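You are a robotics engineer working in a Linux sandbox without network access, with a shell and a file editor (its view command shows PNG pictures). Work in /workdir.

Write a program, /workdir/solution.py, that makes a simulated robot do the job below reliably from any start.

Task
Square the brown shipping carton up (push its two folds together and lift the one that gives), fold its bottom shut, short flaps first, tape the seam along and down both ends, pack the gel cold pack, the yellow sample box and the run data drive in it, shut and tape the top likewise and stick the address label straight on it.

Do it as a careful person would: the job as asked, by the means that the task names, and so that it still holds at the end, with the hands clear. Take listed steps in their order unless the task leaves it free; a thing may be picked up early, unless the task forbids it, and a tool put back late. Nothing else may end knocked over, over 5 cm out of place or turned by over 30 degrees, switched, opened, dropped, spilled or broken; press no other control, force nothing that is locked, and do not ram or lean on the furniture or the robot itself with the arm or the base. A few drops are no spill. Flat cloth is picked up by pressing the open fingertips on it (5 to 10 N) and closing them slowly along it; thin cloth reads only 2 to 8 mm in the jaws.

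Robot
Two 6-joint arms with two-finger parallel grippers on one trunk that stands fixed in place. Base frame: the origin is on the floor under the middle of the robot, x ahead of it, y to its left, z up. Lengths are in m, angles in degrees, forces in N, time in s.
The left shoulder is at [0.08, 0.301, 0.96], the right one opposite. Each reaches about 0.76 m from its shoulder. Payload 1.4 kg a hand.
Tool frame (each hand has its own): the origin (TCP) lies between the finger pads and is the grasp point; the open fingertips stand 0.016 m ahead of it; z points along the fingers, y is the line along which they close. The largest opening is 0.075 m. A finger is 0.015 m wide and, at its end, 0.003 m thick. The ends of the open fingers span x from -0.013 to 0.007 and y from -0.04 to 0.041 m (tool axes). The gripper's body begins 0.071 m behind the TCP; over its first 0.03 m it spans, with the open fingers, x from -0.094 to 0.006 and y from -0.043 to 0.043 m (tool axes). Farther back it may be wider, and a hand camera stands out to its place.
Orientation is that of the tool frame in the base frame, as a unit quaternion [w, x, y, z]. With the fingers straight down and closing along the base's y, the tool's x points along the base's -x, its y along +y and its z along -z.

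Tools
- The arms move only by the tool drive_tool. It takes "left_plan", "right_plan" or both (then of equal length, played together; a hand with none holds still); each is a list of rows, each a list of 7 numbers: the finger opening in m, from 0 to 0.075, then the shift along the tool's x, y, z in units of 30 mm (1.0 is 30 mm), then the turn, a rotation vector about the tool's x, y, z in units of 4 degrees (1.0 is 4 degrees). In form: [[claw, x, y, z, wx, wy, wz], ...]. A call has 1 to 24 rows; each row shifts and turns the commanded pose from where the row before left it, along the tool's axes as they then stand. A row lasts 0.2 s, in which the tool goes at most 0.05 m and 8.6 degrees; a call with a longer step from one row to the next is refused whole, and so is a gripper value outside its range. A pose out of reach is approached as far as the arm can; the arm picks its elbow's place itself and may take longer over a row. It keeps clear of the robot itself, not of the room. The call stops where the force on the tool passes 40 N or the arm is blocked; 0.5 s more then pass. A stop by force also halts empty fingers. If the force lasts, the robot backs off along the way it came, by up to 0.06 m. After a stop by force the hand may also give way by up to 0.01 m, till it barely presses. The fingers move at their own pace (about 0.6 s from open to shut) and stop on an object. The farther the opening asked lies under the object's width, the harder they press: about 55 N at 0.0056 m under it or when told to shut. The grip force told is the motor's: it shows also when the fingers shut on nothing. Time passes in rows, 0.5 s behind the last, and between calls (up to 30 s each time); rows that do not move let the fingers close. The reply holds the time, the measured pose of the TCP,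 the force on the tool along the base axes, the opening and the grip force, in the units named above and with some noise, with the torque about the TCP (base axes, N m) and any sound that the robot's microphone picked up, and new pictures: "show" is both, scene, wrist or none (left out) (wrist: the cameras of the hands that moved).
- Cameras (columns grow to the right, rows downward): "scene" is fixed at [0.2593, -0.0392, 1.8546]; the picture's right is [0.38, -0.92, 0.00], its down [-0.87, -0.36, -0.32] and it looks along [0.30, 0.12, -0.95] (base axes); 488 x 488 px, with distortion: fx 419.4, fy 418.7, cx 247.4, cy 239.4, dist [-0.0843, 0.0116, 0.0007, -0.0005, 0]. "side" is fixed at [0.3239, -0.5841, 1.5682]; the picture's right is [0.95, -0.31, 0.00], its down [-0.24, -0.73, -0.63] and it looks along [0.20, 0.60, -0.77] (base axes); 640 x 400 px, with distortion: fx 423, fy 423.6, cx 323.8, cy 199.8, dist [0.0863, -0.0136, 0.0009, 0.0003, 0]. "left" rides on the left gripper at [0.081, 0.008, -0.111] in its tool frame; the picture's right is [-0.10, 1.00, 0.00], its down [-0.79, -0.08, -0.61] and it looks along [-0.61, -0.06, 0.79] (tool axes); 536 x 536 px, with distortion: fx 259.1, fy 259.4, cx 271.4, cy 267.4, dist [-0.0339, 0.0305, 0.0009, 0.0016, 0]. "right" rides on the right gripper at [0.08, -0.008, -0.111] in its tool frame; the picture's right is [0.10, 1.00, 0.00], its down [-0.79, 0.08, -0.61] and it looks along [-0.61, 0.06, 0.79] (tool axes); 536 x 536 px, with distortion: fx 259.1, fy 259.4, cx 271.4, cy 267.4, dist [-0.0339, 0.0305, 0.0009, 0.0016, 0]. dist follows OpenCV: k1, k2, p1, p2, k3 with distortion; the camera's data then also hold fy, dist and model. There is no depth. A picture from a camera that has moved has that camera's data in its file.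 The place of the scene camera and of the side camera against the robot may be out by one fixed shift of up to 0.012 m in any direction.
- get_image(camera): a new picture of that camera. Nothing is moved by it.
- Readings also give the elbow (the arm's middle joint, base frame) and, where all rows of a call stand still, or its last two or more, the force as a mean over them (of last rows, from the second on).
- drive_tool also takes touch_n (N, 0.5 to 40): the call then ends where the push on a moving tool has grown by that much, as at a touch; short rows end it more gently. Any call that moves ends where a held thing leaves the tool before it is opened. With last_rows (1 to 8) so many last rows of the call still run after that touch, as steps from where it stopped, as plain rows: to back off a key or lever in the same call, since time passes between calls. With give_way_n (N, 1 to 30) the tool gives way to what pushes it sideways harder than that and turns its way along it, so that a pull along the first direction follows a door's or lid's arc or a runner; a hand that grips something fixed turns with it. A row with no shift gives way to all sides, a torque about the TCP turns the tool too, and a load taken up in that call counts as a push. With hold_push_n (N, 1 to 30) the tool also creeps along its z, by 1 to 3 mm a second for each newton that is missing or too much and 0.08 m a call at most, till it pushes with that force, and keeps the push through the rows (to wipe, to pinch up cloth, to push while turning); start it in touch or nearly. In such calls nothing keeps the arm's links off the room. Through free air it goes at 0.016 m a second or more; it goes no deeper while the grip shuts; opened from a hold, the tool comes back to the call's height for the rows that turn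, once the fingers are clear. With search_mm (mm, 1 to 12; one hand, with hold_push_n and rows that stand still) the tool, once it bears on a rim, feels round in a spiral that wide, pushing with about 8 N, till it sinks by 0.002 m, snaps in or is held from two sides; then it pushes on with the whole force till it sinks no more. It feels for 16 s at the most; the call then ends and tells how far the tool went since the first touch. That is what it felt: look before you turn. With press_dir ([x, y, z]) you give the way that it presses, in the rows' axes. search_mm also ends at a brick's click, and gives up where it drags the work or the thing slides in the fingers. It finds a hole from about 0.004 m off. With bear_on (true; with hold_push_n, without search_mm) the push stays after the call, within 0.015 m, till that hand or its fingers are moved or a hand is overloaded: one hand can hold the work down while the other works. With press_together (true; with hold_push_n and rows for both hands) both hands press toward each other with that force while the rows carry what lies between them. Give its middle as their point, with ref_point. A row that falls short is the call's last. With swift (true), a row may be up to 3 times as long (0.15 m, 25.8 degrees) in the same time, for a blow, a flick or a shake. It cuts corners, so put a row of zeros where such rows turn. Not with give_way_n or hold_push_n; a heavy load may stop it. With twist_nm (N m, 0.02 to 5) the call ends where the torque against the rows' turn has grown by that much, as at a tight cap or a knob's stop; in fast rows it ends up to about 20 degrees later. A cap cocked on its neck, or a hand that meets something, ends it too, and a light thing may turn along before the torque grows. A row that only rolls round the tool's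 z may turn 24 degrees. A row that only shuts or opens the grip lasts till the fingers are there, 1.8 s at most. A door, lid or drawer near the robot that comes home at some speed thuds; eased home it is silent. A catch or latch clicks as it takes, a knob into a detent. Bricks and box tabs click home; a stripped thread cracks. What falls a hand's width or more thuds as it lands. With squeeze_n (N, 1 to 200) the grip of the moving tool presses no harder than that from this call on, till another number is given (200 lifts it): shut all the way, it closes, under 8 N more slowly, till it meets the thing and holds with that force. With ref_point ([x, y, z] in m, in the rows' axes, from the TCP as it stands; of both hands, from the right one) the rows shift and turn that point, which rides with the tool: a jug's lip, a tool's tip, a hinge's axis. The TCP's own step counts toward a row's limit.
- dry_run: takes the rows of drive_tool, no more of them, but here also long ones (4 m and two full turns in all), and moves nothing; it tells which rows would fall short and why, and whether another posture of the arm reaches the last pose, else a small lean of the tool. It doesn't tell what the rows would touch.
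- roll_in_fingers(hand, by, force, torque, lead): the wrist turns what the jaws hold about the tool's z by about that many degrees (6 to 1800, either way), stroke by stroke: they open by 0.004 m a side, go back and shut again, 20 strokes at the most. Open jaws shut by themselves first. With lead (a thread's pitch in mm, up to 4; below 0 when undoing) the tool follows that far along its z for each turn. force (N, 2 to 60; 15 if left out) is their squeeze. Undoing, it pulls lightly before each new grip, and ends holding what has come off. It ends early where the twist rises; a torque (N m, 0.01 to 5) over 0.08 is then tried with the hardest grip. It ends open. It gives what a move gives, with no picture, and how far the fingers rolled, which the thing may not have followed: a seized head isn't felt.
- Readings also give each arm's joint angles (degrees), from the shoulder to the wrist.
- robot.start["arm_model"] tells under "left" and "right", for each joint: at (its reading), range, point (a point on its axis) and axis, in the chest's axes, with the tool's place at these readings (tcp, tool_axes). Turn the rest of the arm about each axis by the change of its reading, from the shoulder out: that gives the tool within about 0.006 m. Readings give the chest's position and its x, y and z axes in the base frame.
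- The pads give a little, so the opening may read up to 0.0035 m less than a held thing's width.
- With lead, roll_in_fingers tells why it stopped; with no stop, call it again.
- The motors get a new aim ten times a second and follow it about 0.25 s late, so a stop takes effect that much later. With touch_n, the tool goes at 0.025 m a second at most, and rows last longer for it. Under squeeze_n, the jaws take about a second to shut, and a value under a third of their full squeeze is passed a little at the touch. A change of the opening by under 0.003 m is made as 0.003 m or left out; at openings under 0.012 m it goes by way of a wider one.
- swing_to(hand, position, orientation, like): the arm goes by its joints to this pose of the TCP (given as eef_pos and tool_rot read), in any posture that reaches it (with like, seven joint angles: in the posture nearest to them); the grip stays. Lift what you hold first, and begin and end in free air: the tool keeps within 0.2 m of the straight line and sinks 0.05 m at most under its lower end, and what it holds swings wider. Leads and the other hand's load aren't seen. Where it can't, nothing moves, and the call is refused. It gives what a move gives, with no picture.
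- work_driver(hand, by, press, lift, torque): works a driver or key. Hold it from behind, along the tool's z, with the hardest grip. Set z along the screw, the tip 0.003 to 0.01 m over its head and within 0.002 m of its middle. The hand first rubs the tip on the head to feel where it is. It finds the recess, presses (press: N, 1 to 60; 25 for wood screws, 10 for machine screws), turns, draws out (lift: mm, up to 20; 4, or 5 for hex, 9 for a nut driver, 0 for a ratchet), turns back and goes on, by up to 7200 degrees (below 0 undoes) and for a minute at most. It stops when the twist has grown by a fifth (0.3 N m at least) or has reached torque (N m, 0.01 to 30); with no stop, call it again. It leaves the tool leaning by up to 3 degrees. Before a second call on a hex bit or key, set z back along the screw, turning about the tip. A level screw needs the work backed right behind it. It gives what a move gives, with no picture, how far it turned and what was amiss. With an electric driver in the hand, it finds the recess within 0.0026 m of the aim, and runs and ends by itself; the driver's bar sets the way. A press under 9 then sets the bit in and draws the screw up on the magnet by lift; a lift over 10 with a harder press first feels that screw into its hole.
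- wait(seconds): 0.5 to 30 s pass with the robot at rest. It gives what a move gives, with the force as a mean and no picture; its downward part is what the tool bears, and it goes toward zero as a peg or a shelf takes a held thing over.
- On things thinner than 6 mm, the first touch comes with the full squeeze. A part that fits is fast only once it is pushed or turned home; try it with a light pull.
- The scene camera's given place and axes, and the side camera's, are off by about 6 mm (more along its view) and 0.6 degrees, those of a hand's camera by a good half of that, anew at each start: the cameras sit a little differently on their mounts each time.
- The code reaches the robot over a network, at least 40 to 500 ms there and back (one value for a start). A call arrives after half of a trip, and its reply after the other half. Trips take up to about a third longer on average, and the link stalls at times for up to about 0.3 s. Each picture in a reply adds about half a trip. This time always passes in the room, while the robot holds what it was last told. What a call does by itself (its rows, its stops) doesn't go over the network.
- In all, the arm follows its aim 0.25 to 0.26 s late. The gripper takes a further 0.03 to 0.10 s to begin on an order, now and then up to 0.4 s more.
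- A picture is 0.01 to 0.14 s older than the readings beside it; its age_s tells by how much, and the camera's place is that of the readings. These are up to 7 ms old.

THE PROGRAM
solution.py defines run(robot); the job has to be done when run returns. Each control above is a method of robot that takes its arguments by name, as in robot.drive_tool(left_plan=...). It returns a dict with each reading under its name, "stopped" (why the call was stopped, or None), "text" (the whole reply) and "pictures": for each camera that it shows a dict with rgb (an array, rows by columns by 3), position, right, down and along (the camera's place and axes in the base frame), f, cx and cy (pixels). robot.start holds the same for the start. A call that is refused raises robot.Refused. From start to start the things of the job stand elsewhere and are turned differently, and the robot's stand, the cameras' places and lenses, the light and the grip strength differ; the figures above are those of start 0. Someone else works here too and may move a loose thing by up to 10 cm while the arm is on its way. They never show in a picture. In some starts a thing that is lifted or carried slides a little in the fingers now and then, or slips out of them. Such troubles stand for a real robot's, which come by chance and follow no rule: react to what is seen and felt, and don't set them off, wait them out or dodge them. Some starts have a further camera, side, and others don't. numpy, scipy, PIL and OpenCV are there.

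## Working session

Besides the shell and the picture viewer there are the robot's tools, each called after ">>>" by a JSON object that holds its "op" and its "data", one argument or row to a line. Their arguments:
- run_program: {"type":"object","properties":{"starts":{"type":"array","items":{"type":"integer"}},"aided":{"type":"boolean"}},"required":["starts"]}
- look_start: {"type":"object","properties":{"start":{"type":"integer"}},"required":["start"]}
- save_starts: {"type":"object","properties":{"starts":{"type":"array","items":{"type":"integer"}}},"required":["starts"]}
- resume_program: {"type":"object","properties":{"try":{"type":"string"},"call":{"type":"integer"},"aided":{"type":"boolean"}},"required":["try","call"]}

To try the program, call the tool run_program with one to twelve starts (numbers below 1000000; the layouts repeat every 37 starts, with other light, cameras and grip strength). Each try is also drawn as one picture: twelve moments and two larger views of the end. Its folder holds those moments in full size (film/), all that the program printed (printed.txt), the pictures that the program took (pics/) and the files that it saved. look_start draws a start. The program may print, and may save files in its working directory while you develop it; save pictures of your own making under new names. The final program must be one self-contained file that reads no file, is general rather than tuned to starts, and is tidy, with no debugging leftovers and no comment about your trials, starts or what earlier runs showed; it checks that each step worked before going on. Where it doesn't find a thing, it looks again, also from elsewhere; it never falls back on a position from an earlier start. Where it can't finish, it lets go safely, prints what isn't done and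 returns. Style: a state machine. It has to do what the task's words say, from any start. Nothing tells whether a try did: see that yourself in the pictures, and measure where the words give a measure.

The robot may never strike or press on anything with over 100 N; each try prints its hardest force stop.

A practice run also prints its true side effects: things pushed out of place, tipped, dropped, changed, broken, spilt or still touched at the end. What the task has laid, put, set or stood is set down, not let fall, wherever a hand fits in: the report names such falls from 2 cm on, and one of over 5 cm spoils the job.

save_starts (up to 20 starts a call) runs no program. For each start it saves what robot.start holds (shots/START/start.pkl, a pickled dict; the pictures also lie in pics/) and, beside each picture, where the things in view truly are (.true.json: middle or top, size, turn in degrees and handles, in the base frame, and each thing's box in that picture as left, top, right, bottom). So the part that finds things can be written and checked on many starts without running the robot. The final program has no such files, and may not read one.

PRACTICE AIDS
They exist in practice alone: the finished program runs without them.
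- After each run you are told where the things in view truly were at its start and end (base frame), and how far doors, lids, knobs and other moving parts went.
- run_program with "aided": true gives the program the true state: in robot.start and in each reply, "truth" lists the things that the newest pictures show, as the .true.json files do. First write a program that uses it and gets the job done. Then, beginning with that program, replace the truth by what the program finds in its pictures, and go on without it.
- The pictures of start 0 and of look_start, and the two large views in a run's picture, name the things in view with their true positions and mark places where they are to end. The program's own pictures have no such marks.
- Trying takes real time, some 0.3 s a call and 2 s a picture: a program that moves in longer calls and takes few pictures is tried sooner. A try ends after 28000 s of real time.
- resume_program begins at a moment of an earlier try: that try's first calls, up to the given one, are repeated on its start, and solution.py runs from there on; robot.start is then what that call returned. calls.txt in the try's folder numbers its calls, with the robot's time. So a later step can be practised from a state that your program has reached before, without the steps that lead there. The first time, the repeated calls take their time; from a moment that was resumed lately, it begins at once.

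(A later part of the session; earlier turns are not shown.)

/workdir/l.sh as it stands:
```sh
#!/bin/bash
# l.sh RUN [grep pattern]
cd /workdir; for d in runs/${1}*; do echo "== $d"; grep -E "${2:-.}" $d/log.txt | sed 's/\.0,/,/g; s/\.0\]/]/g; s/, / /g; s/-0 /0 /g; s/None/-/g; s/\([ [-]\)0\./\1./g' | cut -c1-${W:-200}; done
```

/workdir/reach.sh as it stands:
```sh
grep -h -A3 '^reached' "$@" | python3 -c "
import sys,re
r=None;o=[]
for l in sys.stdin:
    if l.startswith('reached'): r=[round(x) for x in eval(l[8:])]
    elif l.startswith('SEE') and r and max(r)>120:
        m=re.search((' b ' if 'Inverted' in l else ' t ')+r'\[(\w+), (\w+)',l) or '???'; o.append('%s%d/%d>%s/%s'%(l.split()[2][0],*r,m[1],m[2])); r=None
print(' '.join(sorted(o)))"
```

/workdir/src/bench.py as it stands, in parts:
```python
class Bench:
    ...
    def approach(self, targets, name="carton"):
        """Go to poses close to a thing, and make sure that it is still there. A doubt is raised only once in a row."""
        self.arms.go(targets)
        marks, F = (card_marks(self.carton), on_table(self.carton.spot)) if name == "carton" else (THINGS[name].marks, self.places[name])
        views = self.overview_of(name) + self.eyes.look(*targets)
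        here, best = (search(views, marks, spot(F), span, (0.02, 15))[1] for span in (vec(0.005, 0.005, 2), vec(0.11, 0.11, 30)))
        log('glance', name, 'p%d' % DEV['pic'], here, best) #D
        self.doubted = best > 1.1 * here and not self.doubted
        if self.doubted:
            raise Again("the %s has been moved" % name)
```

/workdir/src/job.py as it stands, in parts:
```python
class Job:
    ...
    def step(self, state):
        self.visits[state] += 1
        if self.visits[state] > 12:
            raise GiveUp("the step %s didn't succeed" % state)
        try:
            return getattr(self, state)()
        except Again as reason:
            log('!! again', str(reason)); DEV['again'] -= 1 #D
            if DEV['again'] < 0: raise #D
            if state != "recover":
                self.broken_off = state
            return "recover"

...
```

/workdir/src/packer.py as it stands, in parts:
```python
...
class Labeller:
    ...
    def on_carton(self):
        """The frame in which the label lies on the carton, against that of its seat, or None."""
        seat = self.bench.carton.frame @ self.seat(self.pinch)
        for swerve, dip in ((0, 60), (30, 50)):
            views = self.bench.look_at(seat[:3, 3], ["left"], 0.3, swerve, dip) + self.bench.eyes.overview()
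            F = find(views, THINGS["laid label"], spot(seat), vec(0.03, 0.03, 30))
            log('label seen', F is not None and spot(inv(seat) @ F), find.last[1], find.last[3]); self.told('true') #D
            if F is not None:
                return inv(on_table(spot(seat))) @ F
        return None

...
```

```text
truly, parts that move: brown shipping carton front bottom flap turns from 90 (shut) to 0 (open) degrees: 0 at the start, -1.8 to 90.3 on the way, 90 at the end; brown shipping carton back bottom flap turns from 90 (shut) to 0 (open) degrees: 0 at the start, -8.6 to 90.3 on the way, 90 at the end; brown shipping carton left bottom flap turns from 90 (shut) to 0 (open) degrees: 0 at the start, 0 to 156.4 on the way, 89.7 at the end; brown shipping carton right bottom flap turns from 90 (shut) to 0 (open) degrees: -0 at the start, -0 to 154 on the way, 89.7 at the end; brown shipping carton back wall turns from 90 (shut) to 0 (open) degrees: 178 at the start, 45 to 178 on the way, 92 at the end; brown shipping carton left wall turns from 90 (shut) to 0 (open) degrees: 2 at the start, 2 to 135 on the way, 88 at the end; brown shipping carton front top flap turns from 90 (shut) to 0 (open) degrees: 0 at the start, 0 to 90.2 on the way, 90.1 at the end; brown shipping carton back top flap turns from 90 (shut) to 0 (open) degrees: 0 at the start, -2.8 to 90.3 on the way, 90.2 at the end

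start 74: the program ran to its end; ended at 999 s after 696 calls; force stops 0; side effects: none; picture: runs/081_start74/film.png
truly, at the start (base frame, m): brown shipping carton middle [0.522, 0.199, 0.742], turned -80.0 degrees; gel cold pack middle [0.635, 0.452, 0.757], turned 14.0 degrees; brown shipping carton inside top [0.479, 0.191, 0.828], turned -80.0 degrees; yellow sample box middle [0.623, 0.543, 0.765], turned 10.0 degrees; run data drive middle [0.612, 0.634, 0.754], turned 7.0 degrees; address label middle [0.559, -0.351, 0.821], turned -91.0 degrees; brown shipping carton left bottom flap middle [0.428, 0.217, 0.749], turned to 0.0 degrees (shut 90.0, open 0.0); brown shipping carton back bottom flap middle [0.461, 0.015, 0.752], turned to 0.0 degrees (shut 90.0, open 0.0); brown shipping carton right bottom flap middle [0.471, -0.019, 0.745], turned to -0.0 degrees (shut 90.0, open 0.0); brown shipping carton front bottom flap middle [0.43, 0.182, 0.742], turned to 0.0 degrees (shut 90.0, open 0.0); brown shipping carton left wall middle [0.516, 0.233, 0.749], turned to 2.0 degrees (shut 90.0, open 0.0); brown shipping carton back wall middle [0.553, 0.032, 0.752], turned to 178.0 degrees (shut 90.0, open 0.0); brown shipping carton right wall middle [0.559, -0.003, 0.745], turned to 2.0 degrees (shut 90.0, open 0.0); brown shipping carton left top flap middle [0.605, 0.25, 0.749], turned to 0.0 degrees (shut 90.0, open 0.0); brown shipping carton front top flap middle [0.615, 0.216, 0.742], turned to 0.0 degrees (shut 90.0, open 0.0); brown shipping carton back top flap middle [0.645, 0.049, 0.752], turned to 0.0 degrees (shut 90.0, open 0.0)
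truly, at the end (base frame, m): brown shipping carton middle [0.45, -0.059, 0.876], turned -28.0 degrees; gel cold pack middle [0.635, 0.452, 0.757], turned 14.0 degrees; brown shipping carton inside top [0.491, 0.017, 0.921], turned -28.0 degrees; yellow sample box middle [0.623, 0.543, 0.765], turned 10.0 degrees; run data drive middle [0.612, 0.634, 0.754], turned 7.0 degrees; address label middle [0.559, -0.351, 0.821], turned -91.0 degrees; brown shipping carton right bottom flap middle [0.564, -0.02, 0.923], turned to 89.8 degrees (shut 90.0, open 0.0); brown shipping carton right wall middle [0.601, -0.041, 0.876], turned to 87.8 degrees (shut 90.0, open 0.0); brown shipping carton front bottom flap middle [0.471, -0.021, 0.927], turned to 90.1 degrees (shut 90.0, open 0.0); brown shipping carton back bottom flap middle [0.517, 0.053, 0.927], turned to 90.0 degrees (shut 90.0, open 0.0); brown shipping carton right top flap middle [0.601, -0.041, 0.787], turned to 0.0 degrees (shut 90.0, open 0.0); brown shipping carton front top flap middle [0.451, -0.059, 0.783], turned to 0.8 degrees (shut 90.0, open 0.0); brown shipping carton left bottom flap middle [0.424, 0.052, 0.923], turned to 89.8 degrees (shut 90.0, open 0.0); packing tool board middle [0.615, -0.277, 0.742], turned -91.0 degrees; brown shipping carton left wall middle [0.386, 0.073, 0.876], turned to 87.8 degrees (shut 90.0, open 0.0); label feeder middle [0.585, -0.351, 0.782], turned -91.0 degrees
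truly, parts that move: brown shipping carton left bottom flap turns from 90 (shut) to 0 (open) degrees: 0 at the start, 0 to 155.3 on the way, 89.8 at the end; brown shipping carton back bottom flap turns from 90 (shut) to 0 (open) degrees: 0 at the start, -8.3 to 90.3 on the way, 90 at the end; brown shipping carton right bottom flap turns from 90 (shut) to 0 (open) degrees: -0 at the start, -0 to 151.9 on the way, 89.8 at the end; brown shipping carton front bottom flap turns from 90 (shut) to 0 (open) degrees: 0 at the start, 0 to 90.3 on the way, 90.1 at the end; brown shipping carton left wall turns from 90 (shut) to 0 (open) degrees: 2 at the start, 2 to 135 on the way, 87.8 at the end; brown shipping carton back wall turns from 90 (shut) to 0 (open) degrees: 178 at the start, 45 to 178 on the way, 92.2 at the end; brown shipping carton right wall turns from 90 (shut) to 0 (open) degrees: 2 at the start, 2 to 135 on the way, 87.8 at the end; brown shipping carton left top flap turns from 90 (shut) to 0 (open) degrees: 0 at the start, 0 to 0 on the way, -0 at the end

start 96: the program ran to its end; ended at 274 s after 140 calls; force stops 0; side effects: none; picture: runs/081_start96/film.png
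truly, at the start (base frame, m): brown shipping carton middle [0.367, 0.218, 0.742], turned -91.0 degrees; gel cold pack middle [0.412, 0.656, 0.757], turned 142.0 degrees; brown shipping carton inside top [0.323, 0.219, 0.828], turned -91.0 degrees; yellow sample box middle [0.348, 0.59, 0.765], turned 139.0 degrees; run data drive middle [0.284, 0.524, 0.754], turned 135.0 degrees; address label middle [0.4, -0.3, 0.821], turned -85.0 degrees; brown shipping carton back bottom flap middle [0.272, 0.049, 0.752], turned to 0.0 degrees (shut 90.0, open 0.0); brown shipping carton left bottom flap middle [0.278, 0.254, 0.749], turned to 0.0 degrees (shut 90.0, open 0.0); brown shipping carton back wall middle [0.366, 0.048, 0.752], turned to 178.0 degrees (shut 90.0, open 0.0); brown shipping carton left wall middle [0.368, 0.253, 0.749], turned to 2.0 degrees (shut 90.0, open 0.0); brown shipping carton front bottom flap middle [0.273, 0.219, 0.742], turned to 0.0 degrees (shut 90.0, open 0.0); brown shipping carton back top flap middle [0.459, 0.047, 0.752], turned to 0.0 degrees (shut 90.0, open 0.0); brown shipping carton left top flap middle [0.458, 0.253, 0.749], turned to 0.0 degrees (shut 90.0, open 0.0); blue tape gun middle [0.43, -0.142, 0.774], turned 15.0 degrees; brown shipping carton front top flap middle [0.461, 0.217, 0.742], turned to 0.0 degrees (shut 90.0, open 0.0); outgoing goods board middle [0.348, 0.59, 0.742], turned 136.0 degrees
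truly, at the end (base frame, m): brown shipping carton middle [0.333, 0.301, 0.742], turned -67.0 degrees; gel cold pack middle [0.412, 0.656, 0.757], turned 142.0 degrees; yellow sample box middle [0.348, 0.59, 0.765], turned 139.0 degrees; run data drive middle [0.284, 0.524, 0.754], turned 135.0 degrees; address label middle [0.4, -0.3, 0.821], turned -85.0 degrees; brown shipping carton back bottom flap middle [0.281, 0.185, 0.892], turned to 0.0 degrees (shut 90.0, open 0.0); brown shipping carton back wall middle [0.367, 0.222, 0.892], turned to 120.3 degrees (shut 90.0, open 0.0); blue tape gun middle [0.43, -0.142, 0.774], turned 15.0 degrees; brown shipping carton left bottom flap middle [0.22, 0.337, 0.818], turned to 1.4 degrees (shut 90.0, open 0.0); brown shipping carton left wall middle [0.302, 0.373, 0.818], turned to 59.7 degrees (shut 90.0, open 0.0); packing tool board middle [0.448, -0.22, 0.742], turned -85.0 degrees; label feeder middle [0.426, -0.297, 0.782], turned -85.0 degrees; brown shipping carton right bottom flap middle [0.315, 0.114, 0.816], turned to -1.2 degrees (shut 90.0, open 0.0); brown shipping carton back top flap middle [0.453, 0.259, 0.892], turned to -0.2 degrees (shut 90.0, open 0.0); brown shipping carton front bottom flap middle [0.247, 0.264, 0.742], turned to 0.0 degrees (shut 90.0, open 0.0); brown shipping carton right wall middle [0.398, 0.15, 0.816], turned to 59.7 degrees (shut 90.0, open 0.0)
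truly, parts that move: brown shipping carton back bottom flap turns from 90 (shut) to 0 (open) degrees: 0 at the start, 0 to 0 on the way, 0 at the end; brown shipping carton left bottom flap turns from 90 (shut) to 0 (open) degrees: 0 at the start, 0 to 2.9 on the way, 1.4 at the end; brown shipping carton back wall turns from 90 (shut) to 0 (open) degrees: 178 at the start, 52.5 to 178 on the way, 120.3 at the end; brown shipping carton left wall turns from 90 (shut) to 0 (open) degrees: 2 at the start, 2 to 127.5 on the way, 59.7 at the end; brown shipping carton front bottom flap turns from 90 (shut) to 0 (open) degrees: 0 at the start, 0 to 0.1 on the way, 0 at the end; brown shipping carton back top flap turns from 90 (shut) to 0 (open) degrees: 0 at the start, -0.2 to 0 on the way, -0.2 at the end; brown shipping carton left top flap turns from 90 (shut) to 0 (open) degrees: 0 at the start, 0 to 0 on the way, 0 at the end; brown shipping carton front top flap turns from 90 (shut) to 0 (open) degrees: 0 at the start, 0 to 0.3 on the way, 0.2 at the end

start 88: the program ran to its end; ended at 1273 s after 739 calls; force stops 0; side effects: none; picture: runs/081_start88/film.png
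truly, at the start (base frame, m): brown shipping carton middle [0.39, 0.223, 0.742], turned -66.0 degrees; gel cold pack middle [0.412, 0.591, 0.757], turned 136.0 degrees; brown shipping carton inside top [0.349, 0.205, 0.828], turned -66.0 degrees; yellow sample box middle [0.341, 0.533, 0.765], turned 132.0 degrees; run data drive middle [0.27, 0.474, 0.754], turned 129.0 degrees; address label middle [0.406, -0.328, 0.821], turned -83.0 degrees; brown shipping carton back bottom flap middle [0.373, 0.029, 0.752], turned to 0.0 degrees (shut 90.0, open 0.0); brown shipping carton right bottom flap middle [0.391, -0.001, 0.745], turned to -0.0 degrees (shut 90.0, open 0.0); brown shipping carton front bottom flap middle [0.304, 0.185, 0.742], turned to 0.0 degrees (shut 90.0, open 0.0); brown shipping carton left bottom flap middle [0.293, 0.218, 0.749], turned to 0.0 degrees (shut 90.0, open 0.0); brown shipping carton back wall middle [0.459, 0.068, 0.752], turned to 178.0 degrees (shut 90.0, open 0.0); brown shipping carton left wall middle [0.376, 0.255, 0.749], turned to 2.0 degrees (shut 90.0, open 0.0); outgoing goods board middle [0.341, 0.533, 0.742], turned 129.0 degrees; blue tape gun middle [0.43, -0.17, 0.774], turned 17.0 degrees; brown shipping carton left top flap middle [0.458, 0.291, 0.749], turned to 0.0 degrees (shut 90.0, open 0.0); brown shipping carton back top flap middle [0.545, 0.106, 0.752], turned to 0.0 degrees (shut 90.0, open 0.0)
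truly, at the end (base frame, m): brown shipping carton middle [0.531, 0.142, 0.792], turned -38.0 degrees; address label middle [0.452, 0.038, 0.845], turned 53.0 degrees; outgoing goods board middle [0.341, 0.533, 0.742], turned 129.0 degrees; label feeder middle [0.389, -0.283, 0.782], turned -87.0 degrees
truly, parts that move: brown shipping carton back bottom flap turns from 90 (shut) to 0 (open) degrees: 0 at the start, -8.7 to 90.3 on the way, 90 at the end; brown shipping carton right bottom flap turns from 90 (shut) to 0 (open) degrees: -0 at the start, -0 to 160.1 on the way, 89.7 at the end; brown shipping carton front bottom flap turns from 90 (shut) to 0 (open) degrees: 0 at the start, 0 to 90 on the way, 90 at the end; brown shipping carton left bottom flap turns from 90 (shut) to 0 (open) degrees: 0 at the start, 0 to 150.8 on the way, 89.7 at the end; brown shipping carton back wall turns from 90 (shut) to 0 (open) degrees: 178 at the start, 45 to 178 on the way, 92 at the end; brown shipping carton left wall turns from 90 (shut) to 0 (open) degrees: 2 at the start, 2 to 135 on the way, 88 at the end; brown shipping carton left top flap turns from 90 (shut) to 0 (open) degrees: 0 at the start, -0.3 to 152.6 on the way, 89.9 at the end; brown shipping carton back top flap turns from 90 (shut) to 0 (open) degrees: 0 at the start, -0.2 to 90.3 on the way, 90.2 at the end

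start 127: the program ran to its end; ended at 1507 s after 823 calls; force stops 0; side effects: none; picture: runs/081_start127/film.png
truly, at the start (base frame, m): brown shipping carton middle [0.534, 0.075, 0.742], turned -93.0 degrees; gel cold pack middle [0.571, 0.456, 0.757], turned 151.0 degrees; brown shipping carton inside top [0.49, 0.078, 0.828], turned -93.0 degrees; yellow sample box middle [0.518, 0.381, 0.765], turned 147.0 degrees; run data drive middle [0.464, 0.307, 0.754], turned 144.0 degrees; address label middle [0.439, -0.512, 0.821], turned -98.0 degrees; brown shipping carton back bottom flap middle [0.431, -0.089, 0.752], turned to 0.0 degrees (shut 90.0, open 0.0); brown shipping carton right bottom flap middle [0.433, -0.124, 0.745], turned to -0.0 degrees (shut 90.0, open 0.0); brown shipping carton back wall middle [0.525, -0.094, 0.752], turned to 178.0 degrees (shut 90.0, open 0.0); brown shipping carton right wall middle [0.523, -0.13, 0.745], turned to 2.0 degrees (shut 90.0, open 0.0); brown shipping carton front bottom flap middle [0.441, 0.08, 0.742], turned to 0.0 degrees (shut 90.0, open 0.0); brown shipping carton left bottom flap middle [0.447, 0.115, 0.749], turned to 0.0 degrees (shut 90.0, open 0.0); brown shipping carton back top flap middle [0.619, -0.1, 0.752], turned to 0.0 degrees (shut 90.0, open 0.0); brown shipping carton right top flap middle [0.613, -0.135, 0.745], turned to -0.0 degrees (shut 90.0, open 0.0); brown shipping carton left wall middle [0.536, 0.11, 0.749], turned to 2.0 degrees (shut 90.0, open 0.0); blue tape gun middle [0.506, -0.366, 0.774], turned 2.0 degrees
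truly, at the end (base frame, m): brown shipping carton middle [0.512, 0.094, 0.792], turned -46.0 degrees; address label middle [0.418, 0.007, 0.845], turned 44.0 degrees; label feeder middle [0.455, -0.478, 0.782], turned -109.0 degrees; packing tool board middle [0.506, -0.445, 0.742], turned -99.0 degrees; blue tape gun middle [0.498, -0.358, 0.774], turned -2.0 degrees; outgoing goods board middle [0.522, 0.389, 0.742], turned 145.0 degrees
truly, parts that move: brown shipping carton back bottom flap turns from 90 (shut) to 0 (open) degrees: 0 at the start, -8.1 to 90.3 on the way, 90 at the end; brown shipping carton right bottom flap turns from 90 (shut) to 0 (open) degrees: -0 at the start, -0 to 152.4 on the way, 89.7 at the end; brown shipping carton back wall turns from 90 (shut) to 0 (open) degrees: 178 at the start, 45 to 178 on the way, 91.7 at the end; brown shipping carton right wall turns from 90 (shut) to 0 (open) degrees: 2 at the start, 2 to 135 on the way, 88.3 at the end; brown shipping carton front bottom flap turns from 90 (shut) to 0 (open) degrees: 0 at the start, -1.3 to 90.3 on the way, 90 at the end; brown shipping carton left bottom flap turns from 90 (shut) to 0 (open) degrees: 0 at the start, 0 to 154.7 on the way, 89.7 at the end; brown shipping carton back top flap turns from 90 (shut) to 0 (open) degrees: 0 at the start, -0.1 to 90.3 on the way, 90.1 at the end; brown shipping carton right top flap turns from 90 (shut) to 0 (open) degrees: -0 at the start, -0 to 141.3 on the way, 89.9 at the end

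start 132: the program ran to its end; ended at 1116 s after 815 calls; force stops 0; side effects: none; picture: runs/081_start132/film.png
truly, at the start (base frame, m): brown shipping carton middle [0.544, 0.141, 0.742], turned -126.0 degrees; gel cold pack middle [0.622, 0.538, 0.757], turned 111.0 degrees; brown shipping carton inside top [0.508, 0.168, 0.828], turned -126.0 degrees; yellow sample box middle [0.533, 0.514, 0.765], turned 108.0 degrees; run data drive middle [0.444, 0.491, 0.754], turned 104.0 degrees; address label middle [0.407, -0.39, 0.821], turned -101.0 degrees; brown shipping carton right bottom flap middle [0.351, 0.029, 0.745], turned to -0.0 degrees (shut 90.0, open 0.0); brown shipping carton back bottom flap middle [0.368, 0.059, 0.752], turned to 0.0 degrees (shut 90.0, open 0.0); brown shipping carton right wall middle [0.423, -0.025, 0.745], turned to 2.0 degrees (shut 90.0, open 0.0); brown shipping carton back wall middle [0.444, 0.004, 0.752], turned to 178.0 degrees (shut 90.0, open 0.0); brown shipping carton back top flap middle [0.52, -0.051, 0.752], turned to 0.0 degrees (shut 90.0, open 0.0); brown shipping carton front bottom flap middle [0.468, 0.197, 0.742], turned to 0.0 degrees (shut 90.0, open 0.0); brown shipping carton left bottom flap middle [0.492, 0.223, 0.749], turned to 0.0 degrees (shut 90.0, open 0.0); blue tape gun middle [0.48, -0.247, 0.774], turned -1.0 degrees; brown shipping carton left wall middle [0.565, 0.17, 0.749], turned to 2.0 degrees (shut 90.0, open 0.0); brown shipping carton front top flap middle [0.62, 0.086, 0.742], turned to 0.0 degrees (shut 90.0, open 0.0)
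truly, at the end (base frame, m): brown shipping carton middle [0.479, 0.088, 0.792], turned -52.0 degrees; address label middle [0.407, 0.03, 0.845], turned 31.0 degrees; label feeder middle [0.433, -0.395, 0.782], turned -101.0 degrees; outgoing goods board middle [0.533, 0.514, 0.742], turned 105.0 degrees; packing tool board middle [0.476, -0.327, 0.742], turned -101.0 degrees
truly, parts that move: brown shipping carton right bottom flap turns from 90 (shut) to 0 (open) degrees: -0 at the start, -0 to 157.9 on the way, 89.7 at the end; brown shipping carton back bottom flap turns from 90 (shut) to 0 (open) degrees: 0 at the start, -7.5 to 90.3 on the way, 90 at the end; brown shipping carton right wall turns from 90 (shut) to 0 (open) degrees: 2 at the start, 2 to 135 on the way, 87.7 at the end; brown shipping carton back wall turns from 90 (shut) to 0 (open) degrees: 178 at the start, 45 to 178 on the way, 92.3 at the end; brown shipping carton back top flap turns from 90 (shut) to 0 (open) degrees: 0 at the start, 0 to 90.2 on the way, 90.1 at the end; brown shipping carton front bottom flap turns from 90 (shut) to 0 (open) degrees: 0 at the start, -0.7 to 90.3 on the way, 90 at the end; brown shipping carton left bottom flap turns from 90 (shut) to 0 (open) degrees: 0 at the start, -0.2 to 152.2 on the way, 89.7 at the end; brown shipping carton left wall turns from 90 (shut) to 0 (open) degrees: 2 at the start, 2 to 135 on the way, 87.7 at the end

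start 136: the program ran to its end; ended at 1393 s after 745 calls; force stops 0; side effects: none; picture: runs/081_start136/film.png
truly, at the start (base frame, m): brown shipping carton middle [0.516, 0.068, 0.742], turned -84.0 degrees; gel cold pack middle [0.4, 0.388, 0.757], turned -106.0 degrees; brown shipping carton inside top [0.471, 0.064, 0.829], turned -84.0 degrees; yellow sample box middle [0.485, 0.352, 0.765], turned -110.0 degrees; run data drive middle [0.57, 0.317, 0.754], turned -113.0 degrees; address label middle [0.474, -0.506, 0.821], turned -90.0 degrees; brown shipping carton back bottom flap middle [0.439, -0.11, 0.752], turned to 0.0 degrees (shut 90.0, open 0.0); brown shipping carton front bottom flap middle [0.422, 0.059, 0.742], turned to -0.0 degrees (shut 90.0, open 0.0); brown shipping carton right bottom flap middle [0.447, -0.145, 0.745], turned to -0.0 degrees (shut 90.0, open 0.0); brown shipping carton left bottom flap middle [0.423, 0.094, 0.749], turned to 0.0 degrees (shut 90.0, open 0.0); brown shipping carton back wall middle [0.533, -0.101, 0.752], turned to 178.0 degrees (shut 90.0, open 0.0); brown shipping carton right wall middle [0.536, -0.136, 0.745], turned to 2.0 degrees (shut 90.0, open 0.0); brown shipping carton left wall middle [0.512, 0.103, 0.749], turned to 2.0 degrees (shut 90.0, open 0.0); outgoing goods board middle [0.485, 0.352, 0.742], turned -113.0 degrees; brown shipping carton back top flap middle [0.626, -0.091, 0.752], turned to 0.0 degrees (shut 90.0, open 0.0); brown shipping carton front top flap middle [0.609, 0.078, 0.742], turned to -0.0 degrees (shut 90.0, open 0.0)
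truly, at the end (base frame, m): brown shipping carton middle [0.507, 0.083, 0.792], turned -45.0 degrees; address label middle [0.412, 0.001, 0.845], turned 43.0 degrees; label feeder middle [0.501, -0.507, 0.782], turned -90.0 degrees; outgoing goods board middle [0.485, 0.352, 0.742], turned -113.0 degrees; packing tool board middle [0.529, -0.431, 0.742], turned -90.0 degrees
truly, parts that move: brown shipping carton back bottom flap turns from 90 (shut) to 0 (open) degrees: 0 at the start, -8.4 to 90.1 on the way, 90 at the end; brown shipping carton front bottom flap turns from 90 (shut) to 0 (open) degrees: -0 at the start, -4.8 to 90.3 on the way, 90 at the end; brown shipping carton right bottom flap turns from 90 (shut) to 0 (open) degrees: -0 at the start, -0 to 166.1 on the way, 89.7 at the end; brown shipping carton left bottom flap turns from 90 (shut) to 0 (open) degrees: 0 at the start, 0 to 146 on the way, 89.7 at the end; brown shipping carton back wall turns from 90 (shut) to 0 (open) degrees: 178 at the start, 45 to 178 on the way, 91.1 at the end; brown shipping carton right wall turns from 90 (shut) to 0 (open) degrees: 2 at the start, 2 to 135 on the way, 88.9 at the end; brown shipping carton left wall turns from 90 (shut) to 0 (open) degrees: 2 at the start, 2 to 135 on the way, 88.9 at the end; brown shipping carton back top flap turns from 90 (shut) to 0 (open) degrees: 0 at the start, -0.6 to 90.3 on the way, 90.2 at the end

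start 144: the program ran to its end; ended at 1203 s after 812 calls; force stops 0; side effects: none; picture: runs/081_start144/film.png
truly, at the start (base frame, m): brown shipping carton middle [0.433, 0.112, 0.742], turned -99.0 degrees; gel cold pack middle [0.355, 0.402, 0.757], turned -26.0 degrees; brown shipping carton inside top [0.389, 0.119, 0.828], turned -99.0 degrees; yellow sample box middle [0.404, 0.479, 0.765], turned -29.0 degrees; run data drive middle [0.453, 0.557, 0.754], turned -33.0 degrees; address label middle [0.318, -0.442, 0.821], turned -89.0 degrees; label feeder middle [0.344, -0.441, 0.782], turned -89.0 degrees; blue tape gun middle [0.36, -0.287, 0.774], turned 11.0 degrees; packing tool board middle [0.372, -0.366, 0.742], turned -89.0 degrees; brown shipping carton left bottom flap middle [0.35, 0.161, 0.749], turned to 0.0 degrees (shut 90.0, open 0.0); brown shipping carton front bottom flap middle [0.34, 0.127, 0.742], turned to 0.0 degrees (shut 90.0, open 0.0); brown shipping carton left wall middle [0.438, 0.147, 0.749], turned to 2.0 degrees (shut 90.0, open 0.0); outgoing goods board middle [0.404, 0.479, 0.742], turned -32.0 degrees; brown shipping carton left top flap middle [0.527, 0.133, 0.749], turned to 0.0 degrees (shut 90.0, open 0.0); brown shipping carton right bottom flap middle [0.313, -0.077, 0.745], turned to -0.0 degrees (shut 90.0, open 0.0); brown shipping carton right wall middle [0.402, -0.091, 0.745], turned to 2.0 degrees (shut 90.0, open 0.0)
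truly, at the end (base frame, m): brown shipping carton middle [0.493, 0.057, 0.792], turned -60.0 degrees; address label middle [0.382, -0.004, 0.845], turned 31.0 degrees; label feeder middle [0.344, -0.441, 0.782], turned -89.0 degrees; outgoing goods board middle [0.404, 0.479, 0.742], turned -32.0 degrees; packing tool board middle [0.372, -0.366, 0.742], turned -89.0 degrees; blue tape gun middle [0.363, -0.287, 0.774], turned 10.0 degrees
truly, parts that move: brown shipping carton left bottom flap turns from 90 (shut) to 0 (open) degrees: 0 at the start, 0 to 154.1 on the way, 89.7 at the end; brown shipping carton front bottom flap turns from 90 (shut) to 0 (open) degrees: 0 at the start, -3.1 to 90.3 on the way, 90 at the end; brown shipping carton left wall turns from 90 (shut) to 0 (open) degrees: 2 at the start, 2 to 135 on the way, 88.7 at the end; brown shipping carton left top flap turns from 90 (shut) to 0 (open) degrees: 0 at the start, 0 to 154.7 on the way, 89.9 at the end; brown shipping carton right bottom flap turns from 90 (shut) to 0 (open) degrees: -0 at the start, -0 to 157 on the way, 89.7 at the end; brown shipping carton right wall turns from 90 (shut) to 0 (open) degrees: 2 at the start, 2 to 135 on the way, 88.7 at the end; brown shipping carton back bottom flap turns from 90 (shut) to 0 (open) degrees: 0 at the start, -8.6 to 90.3 on the way, 90 at the end; brown shipping carton back wall turns from 90 (shut) to 0 (open) degrees: 178 at the start, 45 to 178 on the way, 91.3 at the end

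start 134: the program ran to its end; ended at 1018 s after 754 calls; force stops 0; side effects: none; picture: runs/081_start134/film.png
truly, at the start (base frame, m): brown shipping carton middle [0.366, 0.08, 0.742], turned -110.0 degrees; gel cold pack middle [0.444, 0.504, 0.757], turned 177.0 degrees; brown shipping carton inside top [0.324, 0.095, 0.828], turned -110.0 degrees; yellow sample box middle [0.428, 0.414, 0.765], turned 173.0 degrees; run data drive middle [0.412, 0.323, 0.754], turned 169.0 degrees; address label middle [0.328, -0.468, 0.821], turned -94.0 degrees; brown shipping carton back bottom flap middle [0.22, -0.048, 0.752], turned to 0.0 degrees (shut 90.0, open 0.0); brown shipping carton back wall middle [0.308, -0.08, 0.752], turned to 178.0 degrees (shut 90.0, open 0.0); brown shipping carton front bottom flap middle [0.278, 0.112, 0.742], turned to 0.0 degrees (shut 90.0, open 0.0); brown shipping carton back top flap middle [0.397, -0.112, 0.752], turned to 0.0 degrees (shut 90.0, open 0.0); brown shipping carton left bottom flap middle [0.293, 0.144, 0.749], turned to 0.0 degrees (shut 90.0, open 0.0); brown shipping carton left wall middle [0.378, 0.113, 0.749], turned to 2.0 degrees (shut 90.0, open 0.0); brown shipping carton front top flap middle [0.454, 0.048, 0.742], turned to 0.0 degrees (shut 90.0, open 0.0); brown shipping carton left top flap middle [0.463, 0.082, 0.749], turned to 0.0 degrees (shut 90.0, open 0.0); outgoing goods board middle [0.428, 0.414, 0.742], turned 170.0 degrees; blue tape gun middle [0.383, -0.318, 0.774], turned 6.0 degrees
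truly, at the end (base frame, m): brown shipping carton middle [0.458, 0.081, 0.792], turned -39.0 degrees; address label middle [0.372, -0.016, 0.845], turned 50.0 degrees; label feeder middle [0.359, -0.483, 0.782], turned -92.0 degrees; packing tool board middle [0.392, -0.409, 0.742], turned -93.0 degrees; outgoing goods board middle [0.428, 0.414, 0.742], turned 170.0 degrees; blue tape gun middle [0.375, -0.319, 0.774], turned 4.0 degrees
truly, parts that move: brown shipping carton back bottom flap turns from 90 (shut) to 0 (open) degrees: 0 at the start, -8.9 to 90.3 on the way, 90 at the end; brown shipping carton back wall turns from 90 (shut) to 0 (open) degrees: 178 at the start, 45 to 178 on the way, 91.1 at the end; brown shipping carton front bottom flap turns from 90 (shut) to 0 (open) degrees: 0 at the start, -2.3 to 90.3 on the way, 90 at the end; brown shipping carton back top flap turns from 90 (shut) to 0 (open) degrees: 0 at the start, 0 to 90.3 on the way, 90.2 at the end; brown shipping carton left bottom flap turns from 90 (shut) to 0 (open) degrees: 0 at the start, 0 to 151.2 on the way, 89.7 at the end; brown shipping carton left wall turns from 90 (shut) to 0 (open) degrees: 2 at the start, 2 to 135 on the way, 88.9 at the end; brown shipping carton front top flap turns from 90 (shut) to 0 (open) degrees: 0 at the start, -1.2 to 90.3 on the way, 90.2 at the end; brown shipping carton left top flap turns from 90 (shut) to 0 (open) degrees: 0 at the start, -0.6 to 152.2 on the way, 89.9 at the end
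```

```bash
cd /workdir; W=150 ./l.sh 081 '!! [^f]|END|GiveUp|label seen|gun back|upper' | sed 's/runs.081_//; s/!! again //; s/has been //; s/label seen/L/' | tr '\n' ';' | sed 's/== /\n/g'; echo; ./reach.sh runs/081*/log.txt
```

```text
start106;upper True .016;L [.015 .007 -1.401] .768 1.0;L [-.002 -.003 .583] .755 .972;L [-.001 -.003 1.606] .761 .987;a thing has slipped out of the fingers;gun back .007 .024 -21.005 [.0430000014603138 .039000000804662704 .04100000113248825 .03999999910593033];END done #727 real 2443;
start127;upper True .01;L [.003 -.005 -5.179] .838 .965;L [.001 -.002 .042] .807 .927;L [.001 -.002 -.071] .809 .891;gun back -.01 .008 -3.607 [.06400000303983688 .0989999994635582 .0949999988079071 .06800000369548798];END done #823 real 2745;
start132;upper True .013;L [-.002 .023 -2.333] .489 .64;L False .334 .244;L False .311 .064;L [0 0 -2.823] .509 .59;L [.001 -.025 -3.616] .754 1.0;gun back -.003 -.003 .344 [.06199999898672104 .09700000286102295 .09600000083446503 .06599999964237213];END done #815 real 2266;
start134;upper True .008;L [.013 -.009 3.76] .611 .525;L [.003 .001 -.93] .594 .603;L [.006 0 -.792] .796 .986;gun back -.008 -.001 -.947 [.06300000101327896 .07199999690055847 .07199999690055847 .06700000166893005];END done #754 real 2070;
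start136;a thing has slipped out of the fingers;upper True .014;L [.009 -.004 -1.91] .808 .965;L [.009 -.004 -2.192] .812 .953;gun back .002 -.002 .31 [.06300000101327896 .09799999743700027 .0949999988079071 .06800000369548798];END done #745 real 2573;
start144;the run data drive wasn't gripped;upper True .012;L False .398 .195;L False .389 .184;L False .401 .289;L False .398 .22;L False .408 .286;L False .404 .207;L [0 -.005 .751] .406 .306;L [.003 -.003 .721] .744 .979;gun back .001 -.001 -.205 [.05900000035762787 .05000000074505806 .04800000041723251 .06800000369548798];END done #812 real 2389;
start38;something lies under the tape gun;upper True .007;L [.007 .002 -1.738] .548 .543;L [.006 0 -2.34] .793 .99;gun back .0 -.003 -1.102 [.06400000303983688 .0989999994635582 .09600000083446503 .06700000166893005];END done #716 real 2128;
start74;the tape gun missed the carton;END long_flaps #696 real 2053;
start85;upper True .004;L [.011 -.001 .706] .763 1.0;L [.011 -.002 .667] .766 .971;gun back -.002 -.002 .174 [.06400000303983688 .0989999994635582 .09399999678134918 .0689999982714653];END done #820 real 2403;
start88;upper True .015;L [.008 -.009 .543] .854 .982;L [.001 .003 -.167] .8 .982;L [.001 .003 -.237] .82 .953;something lies under the tape gun;gun back .021 .018 -12.021 [.06300000101327896 .06400000303983688 .05999999865889549 .03799999877810478];END done #739 real 2374;
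start94;upper True .012;L [.012 -.004 .772] .736 1.0;L [.012 -.005 .981] .74 1.0;gun back .005 -.001 -.193 [.05999999865889549 .0949999988079071 .09399999678134918 .06400000303983688];END done #784 real 2184;
start96;!! END     state = job.step(state);    raise GiveUp("the arms can't reach to " + what);<run_path>.GiveUp: the arms can't reach to square the carton;END square #140 real 448;
I156/160>86/92 I156/161>94/94 I157/157>87/88 I157/158>85/91 I158/155>98/99 I158/161>86/97 I160/155>88/87 I161/158>92/93 I161/158>96/96 I162/161>89/90 I164/156>86/91 U107/137>62/75 U108/161>62/94 U109/158>65/88 U111/152>64/86 U111/169>67/86 U112/161>64/93 U114/160>65/92 U114/162>68/85 U115/161>65/95 U115/163>64/95 U117/163>67/88 U153/119>89/95 U156/117>88/88 U156/119>86/93 U156/120>88/85 U157/118>88/88 U157/118>89/95 U158/122>89/86 U159/123>90/94 U160/119>87/92 U161/115>93/86
```

```bash
cd /workdir && W=260 ./l.sh 081_start74 'rips|tape seen|gun shift|again|>>|find tape' | head -32; W=150 ./l.sh 081_start96 | sed -n '/STATE square/,$p' | head -32; sed -n '/^class Squarer/,/^class Folder/p' src/shaper.py
```

```text
== runs/081_start74
find tape gun p22 [.515 -.231 9.47] err [-1 -2 1] .75 .88 True
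find tape gun p96 [.515 -.229 9.369] err [-1 0 1] .75 .93 True
find tape gun p102 [.435 -.354 -81.151] err [-2 -2 0] .86 .98 True
gun shift [0 -2 5] [0 0 -0] 1.0
gun shift [1 -1 -0] [-.1 1.2 -.6] 1.0
rips {'right end': 1 'seam': 9 'left end': 3} | -3/-1 -7/0 -9/0* -11/-1 -12/0 | -1/-4* -1/-1 0/3* 0/1* -1/1 | 0/-3 -1/0 0/4* 0/0* 0/0* 0/-1* 0/0* 0/0* 0/0 | -6/-4* -7/3 -7/6* -6/2* -6/1 [-7 0] [60 0]
  >>#331 ['heard: snap']
tape seen [1 1 1 1] [1 1] [.35]
find tape gun p124 [.431 -.357 -80.969] err [-2 -4 -0] .86 .96 True
gun shift [1 -5 5] [0 0 -0] 1.0
gun shift [-1 0 0] [0 -1.1 .1] 1.0
rips {'right end': 2 'seam': 9 'left end': 2} | 0/-1 -1/0 -1/0* -1/0* -1/0 | -1/2 0/1 -1/0* 0/0* 0/0 | -1/0* 0/4 1/0* 1/0* 1/-1* 1/-1* 1/0* 1/0* 1/0 | -11/-9* -12/2* -12/5 -11/5 -12/1 [-7 0] [60 0]
  >>#422 ['heard: snap']
tape seen [1 1 1 1] [1 1] [.45]
find tape gun p146 [.434 -.356 -82.156] err [-2 -3 -0] .86 .96 True
gun shift [-1 -5 6] [0 0 -0] 1.0
!! again the tape gun missed the carton
  >>#508 ['heard: snap']
rips {'right end': 2 'seam': 10 'left end': 3} | 1/0 0/0 0/0* -1/0* -1/0 | -1/-3* -1/1 0/2* 0/1* -1/0 | -1/0* -1/0 1/2* 1/1* 1/0* 1/2* 1/1* -13/2* -63/-22 | -1/0 -2/0 -3/-2* -4/0* -4/0 | -1/0* 0/2 0/0* 0/-1* 0/0 | 0/-3* 0/3 1/2* 0/0* 1/0* 2/0* 0/3* 1/2* 1/2 | 
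  >>#571 ['heard: snap']
tape seen [1 1 1 1] [1 1] [0]
find tape gun p188 [.433 -.357 -82.175] err [-3 -4 -0] .86 .98 True
gun shift [1 -4 6] [0 0 -0] 1.0
rips {'right end': 2 'seam': 9 'left end': 3} | -2/0 -3/0 -4/0* -4/0* -4/0 | -1/0 0/4 0/0* 0/0* 0/0 | -1/-1* -1/3 0/0* 0/0* 0/0* 1/0* 1/-1* 0/-1* 0/-1 | -8/-9* -10/2 -9/7* -10/5* -10/2 [-7 0] [60 0]
  >>#680 ['heard: snap']
tape seen [1 1 1 1] [1 1] [.35]
STATE square #47 sim 103 real 151 cpu 6
flat to [.367 .221 -.543] [.36 .24 16] .066
rating move the flat carton 1.0
glance carton p26 .614 .613
SEE p30 Tube [.348 .239 16.701] [3] .6 sk 0 | front [.349 .238 17] wall 2
SEE p30 Tube [.348 .239 16.635] [3] .62 sk 0 | front [.349 .238 17] wall 2
glance carton p34 .535 .536
SEE p38 Tube [.395 .087 18.135] [56] .66 sk 0 | front [.396 .088 18] wall 55
STATE square #92 sim 179 real 297 cpu 9
rating square the carton .066
glance carton p42 .637 .633
SEE p46 Tube [.38 .155 22.683] [71] .25 sk 0 | front [.362 .201 22] wall 60
SEE p46 Tube [.362 .201 22.698] [61] .6 sk 0 | front [.362 .201 22] wall 60
STATE square #112 sim 224 real 366 cpu 11
rating square the carton -.162
glance carton p50 .572 .608
SEE p54 Tube [.333 .299 23.863] [62] .55 sk 0 | front [.333 .301 23] wall 60 b [1 -1 0 0]
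SEE p54 Tube [.391 .277 -21.08] [84] .15 sk 0 | front [.333 .301 23] wall 60 b [1 -1 0 0]
SEE p58 Tube [.334 .298 24.197] [61] .53 sk 0 | front [.333 .301 23] wall 60 b [1 -1 0 0]
SEE p58 Tube [.385 .285 -14.952] [86] .16 sk 0 | front [.333 .301 23] wall 60 b [1 -1 0 0]
SEE p62 Tube [.335 .298 24.012] [62] .52 sk 0 | front [.333 .301 23] wall 60 b [1 -1 0 0]
SEE p62 Tube [.335 .298 23.935] [62] .52 sk 0 | front [.333 .301 23] wall 60 b [1 -1 0 0]
STATE square #140 sim 272 real 448 cpu 13
rating square the carton -.334
!! END     state = job.step(state)
  File "solution.py" line 2364 in step
    return getattr(self state)()
           ~~~~~~~~~~~~~~~~~~~~^^
  File "solution.py" line 2218 in square
    self.squarer.bend()
    ~~~~~~~~~~~~~~~~~^^
  File "solution.py" line 1593 in bend
class Squarer:
    """Opens the flat carton into a square tube."""

    SQUEEZE = ((9, 0), (18, 0.003), (25, 0.006), (25, 0.014), (22, 0.024), (18, 0.04), (13, 0.06), (9, 0.09), (5, 0.12))
    DRAG = {"left": vec(-0.03, 0.05, 0.009), "right": vec(-0.03, -0.17, 0.011)}

    def __init__(self, bench):
        self.bench, self.arms = bench, bench.arms

    @staticmethod
    def finger(side, y, z, lean):
        return tip_at((0, y, z), rx(-SIGN[side] * lean) @ ry(172 - 100 * z))

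    @staticmethod
    def shift(angle):
        return np.interp(angle, (48, 110), (0, 0.16))

    def arc(self, side, angle):
        """The right hand turns its wall up while the left one, just off the table, pushes the carton along under it."""
        if side == "left":
            return self.finger(side, 0.123 - self.shift(angle), 0.013, max(10, angle - 62))
        return self.finger(side, -0.121 - 0.16 * cos(angle) - self.shift(angle), 0.16 * sin(angle), 0.4 * angle - 5)

    def opened(self, x):
        return Tube(spot(on_table(x) @ pose((0, -self.shift(122), 0))), (58,))

    def ratings(self, spots):
        """How well the hands get at both folds of the flat carton at each spot."""
        keys = {"left": [self.finger("left", 0.137, 0, 10), self.arc("left", 85), self.arc("left", 122)],
                "right": [self.finger("right", -0.307, 0, -5), self.arc("right", 80), self.arc("right", 122)]}
        values = [rate(self.bench.room, side, [frames(spots) @ T for T in keys[side]], 0.0, touch=(), skip=("table", "carton"))
                  for side in SIDES]
        free = self.bench.floor_room(spots, around(rectangle(-0.137, 0.137, -0.29, 0.12, 0), 8), 0.05)
        return np.min([*values, free / 0.015], 0)

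    def make_room(self):
        spots, here = stations(range(-24, 25, 4)), self.bench.carton.spot
        goal, best = best_spot(spots, self.ratings(spots), np.linalg.norm((spots - here) / (0.8, 0.8, 200), axis=1),
                               lambda x: self.plan_bend(self.opened(x))[0])
        log('flat to', here, goal, best) #D
        for slack in (0.3, 0.55, 0.7):
            here = self.bench.carton.spot
            value = min(self.ratings(here[None])[0], self.plan_bend(self.opened(here))[0])
            if value > min(best, 0.8) - slack or (np.abs(here - goal) < (0.008, 0.008, 3)).all():
                return
            self.drag(Tube(goal, (2,)))

    def drag(self, goal):
        """Slide the flat carton under two fingertips."""
        arms, carton = self.arms, self.bench.carton
        above = (0.03 + 0.172 * sin(carton.angles[0])) * UP
        touches = both(lambda side: [flat.touch(self.DRAG[side], UP) for flat in (goal._replace(spot=carton.spot), goal)])
        R, value = attitudes(arms, touches, end_on)
        needs(value, "move the flat carton")

        def stroke(side):
            start, end = (touch.pose(R[side]) for touch in touches[side])
            way = (end - start)[:3, 3] / (np.linalg.norm(end - start) + 0.003)
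            end = moved(end, 0.003 * way)
            return [start, (start, -8 * UP), (start, 4 * way - 8 * UP), (end, 4 * way - 8 * UP), end, moved(end, above)]

        arms.claw = both(lambda side: 0.0)
        self.bench.approach(both(lambda side: moved(stroke(side)[0], above)))
        arms.move(both(stroke), 0.009)
        self.bench.note_carton(goal)
        self.bench.see_carton()

    def hand(self, side, T, inward=0.0, down=0.0):
        F = self.bench.carton.frame
        return F @ T, F[:3, :3] @ vec(0, -SIGN[side] * inward, -down)

    def open(self, vigour):
        """Push the two folds together and lift the right one; if it gives, turn its wall on past upright."""
        arms, flat = self.arms, self.bench.carton
        gape = max(0.0, 0.172 * sin(flat.angles[0]) - 0.013)

        def at_folds(z, force=0.0, gap=0.0, rise=0.0):
            y = -0.123 - math.sqrt(0.17 ** 2 - (z + 0.006) ** 2)
            down = (0, 0) if rise else (3 + 3 * (not gap), -0.5 if z else 2.5)
            return {"left": self.hand("left", self.finger("left", 0.123 + gap, rise, 10), 0.9 * force, down[0]),
                    "right": self.hand("right", self.finger("right", y - gap, z + rise, 200 * z - 5), force, down[1])}

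        arms.claw = both(lambda side: 0.0)
        self.bench.approach({side: T for side, (T, _) in at_folds(gape, 0, 0.008, 0.08).items()})
        arms.settle({side: T for side, (T, _) in at_folds(gape, 0, 0.008, 0.03).items()})
        arms.move(at_folds(gape, 0, 0.012), 0.006)
        for force, z in self.SQUEEZE:
            z += gape * (1 - z / 0.12)
            arms.move(at_folds(z, vigour * min(force, 1 / (z + 0.015))), 0.01, 2)
            self.bench.peek((force, z), False) #D
        if np.linalg.norm(arms.point("left") - arms.point("right")) < 0.4:
            self.turn_up()
        else:
            arms.move(both(lambda side: [at_folds(*stage)[side] for stage in ((0.05,), (0.005,), (0, 0, 0.012, 0.01), (0, 0, 0.012, 0.08))]), 0.01)
        return self.bench.see_carton(self.opened(flat.spot), flat, flat._replace(angles=(30,)))

    def turn_up(self):
        arms, flat = self.arms, self.bench.carton
        arms.move({"left": self.hand("left", self.arc("left", 0), 2)}, 0.004)
        for angle in (55, 70, 85, 100, 110, 122):
            arms.move(both(lambda side: self.hand(side, self.arc(side, angle), 2.5)), 0.01, 4)
            self.bench.peek(angle, angle in (70, 122)) #D
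            if np.linalg.norm(arms.spring("left")) > 18:
                break
        shift = self.shift(angle)
        back = [self.finger("right", -0.13 - 0.15 * cos(a) - shift, 0.15 * sin(a), 0.4 * angle - 5) for a in np.linspace(angle - 15, 50, 4)]
        arms.move({"right": [flat.frame @ T for T in (*back, self.finger("right", -0.27 - shift, 0.19, 30))]}, 0.012)
        arms.move({"left": [flat.frame @ moved(self.arc("left", angle), (0, 0.035, 0.015)), flat.frame @ self.finger("left", 0.19 - shift, 0.12, 30)]})
        self.bench.note_carton(self.opened(flat.spot))

    def plan_bend(self, tube):
        """The left hand pins the front wall by its flap; the right one pushes the right wall over."""
        def touch(side, angle):
            bent, normal = tube._replace(angles=(angle,)), vec(0, -sin(angle), -cos(angle))
            if side == "left":
                return bent.touch(vec(-0.117, 0.0, 0.004), UP)
            point = vec(0, -0.121 - 0.14 * cos(angle), 0.002 + 0.14 * sin(angle)) + 0.002 * normal
            return bent.touch(point, normal, rot(tube.frame[:3, 0], -0.4 * (angle - 90)))

        start = tube.angles[0]
        R, value = attitudes(self.arms, both(lambda side: [touch(side, start).off(0.025), touch(side, start), touch(side, 135)]))
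        return value, lambda side, angle, push=0.0, gap=0.0: touch(side, angle).off(gap).pressed(R[side], push)

    def bend(self):
        """Bend the walls' creases well past square, so that they spring back to it."""
        arms, start = self.arms, self.bench.carton.angles[0]
        value, hand = self.plan_bend(self.bench.carton)
        needs(value, "square the carton")
        arms.claw = both(lambda side: 0.0)
        self.bench.approach(both(lambda side: hand(side, start, gap=0.03)[0]))
        arms.settle({"left": hand("left", start, gap=0.015)[0]})
        arms.move({"left": [hand("left", start), hand("left", start, 10)]}, 0.01)
        arms.move({"right": [hand("right", angle, 3) for angle in np.linspace(start, 145, 7)]}, 0.012)
        arms.hold(np.interp(start, (70, 85), (4, 1.5)))
        self.bench.peek('bent') #D
        arms.move({"right": [hand("right", angle, gap=0.015) for angle in (135, 120, 105, 90, 75)]}, 0.015)
        arms.move({"left": [hand("left", start), hand("left", start, gap=0.03)]}, 0.012)
        self.bench.note_carton(self.bench.carton._replace(angles=(85,)))
        return self.bench.see_carton()


class Folder:
```

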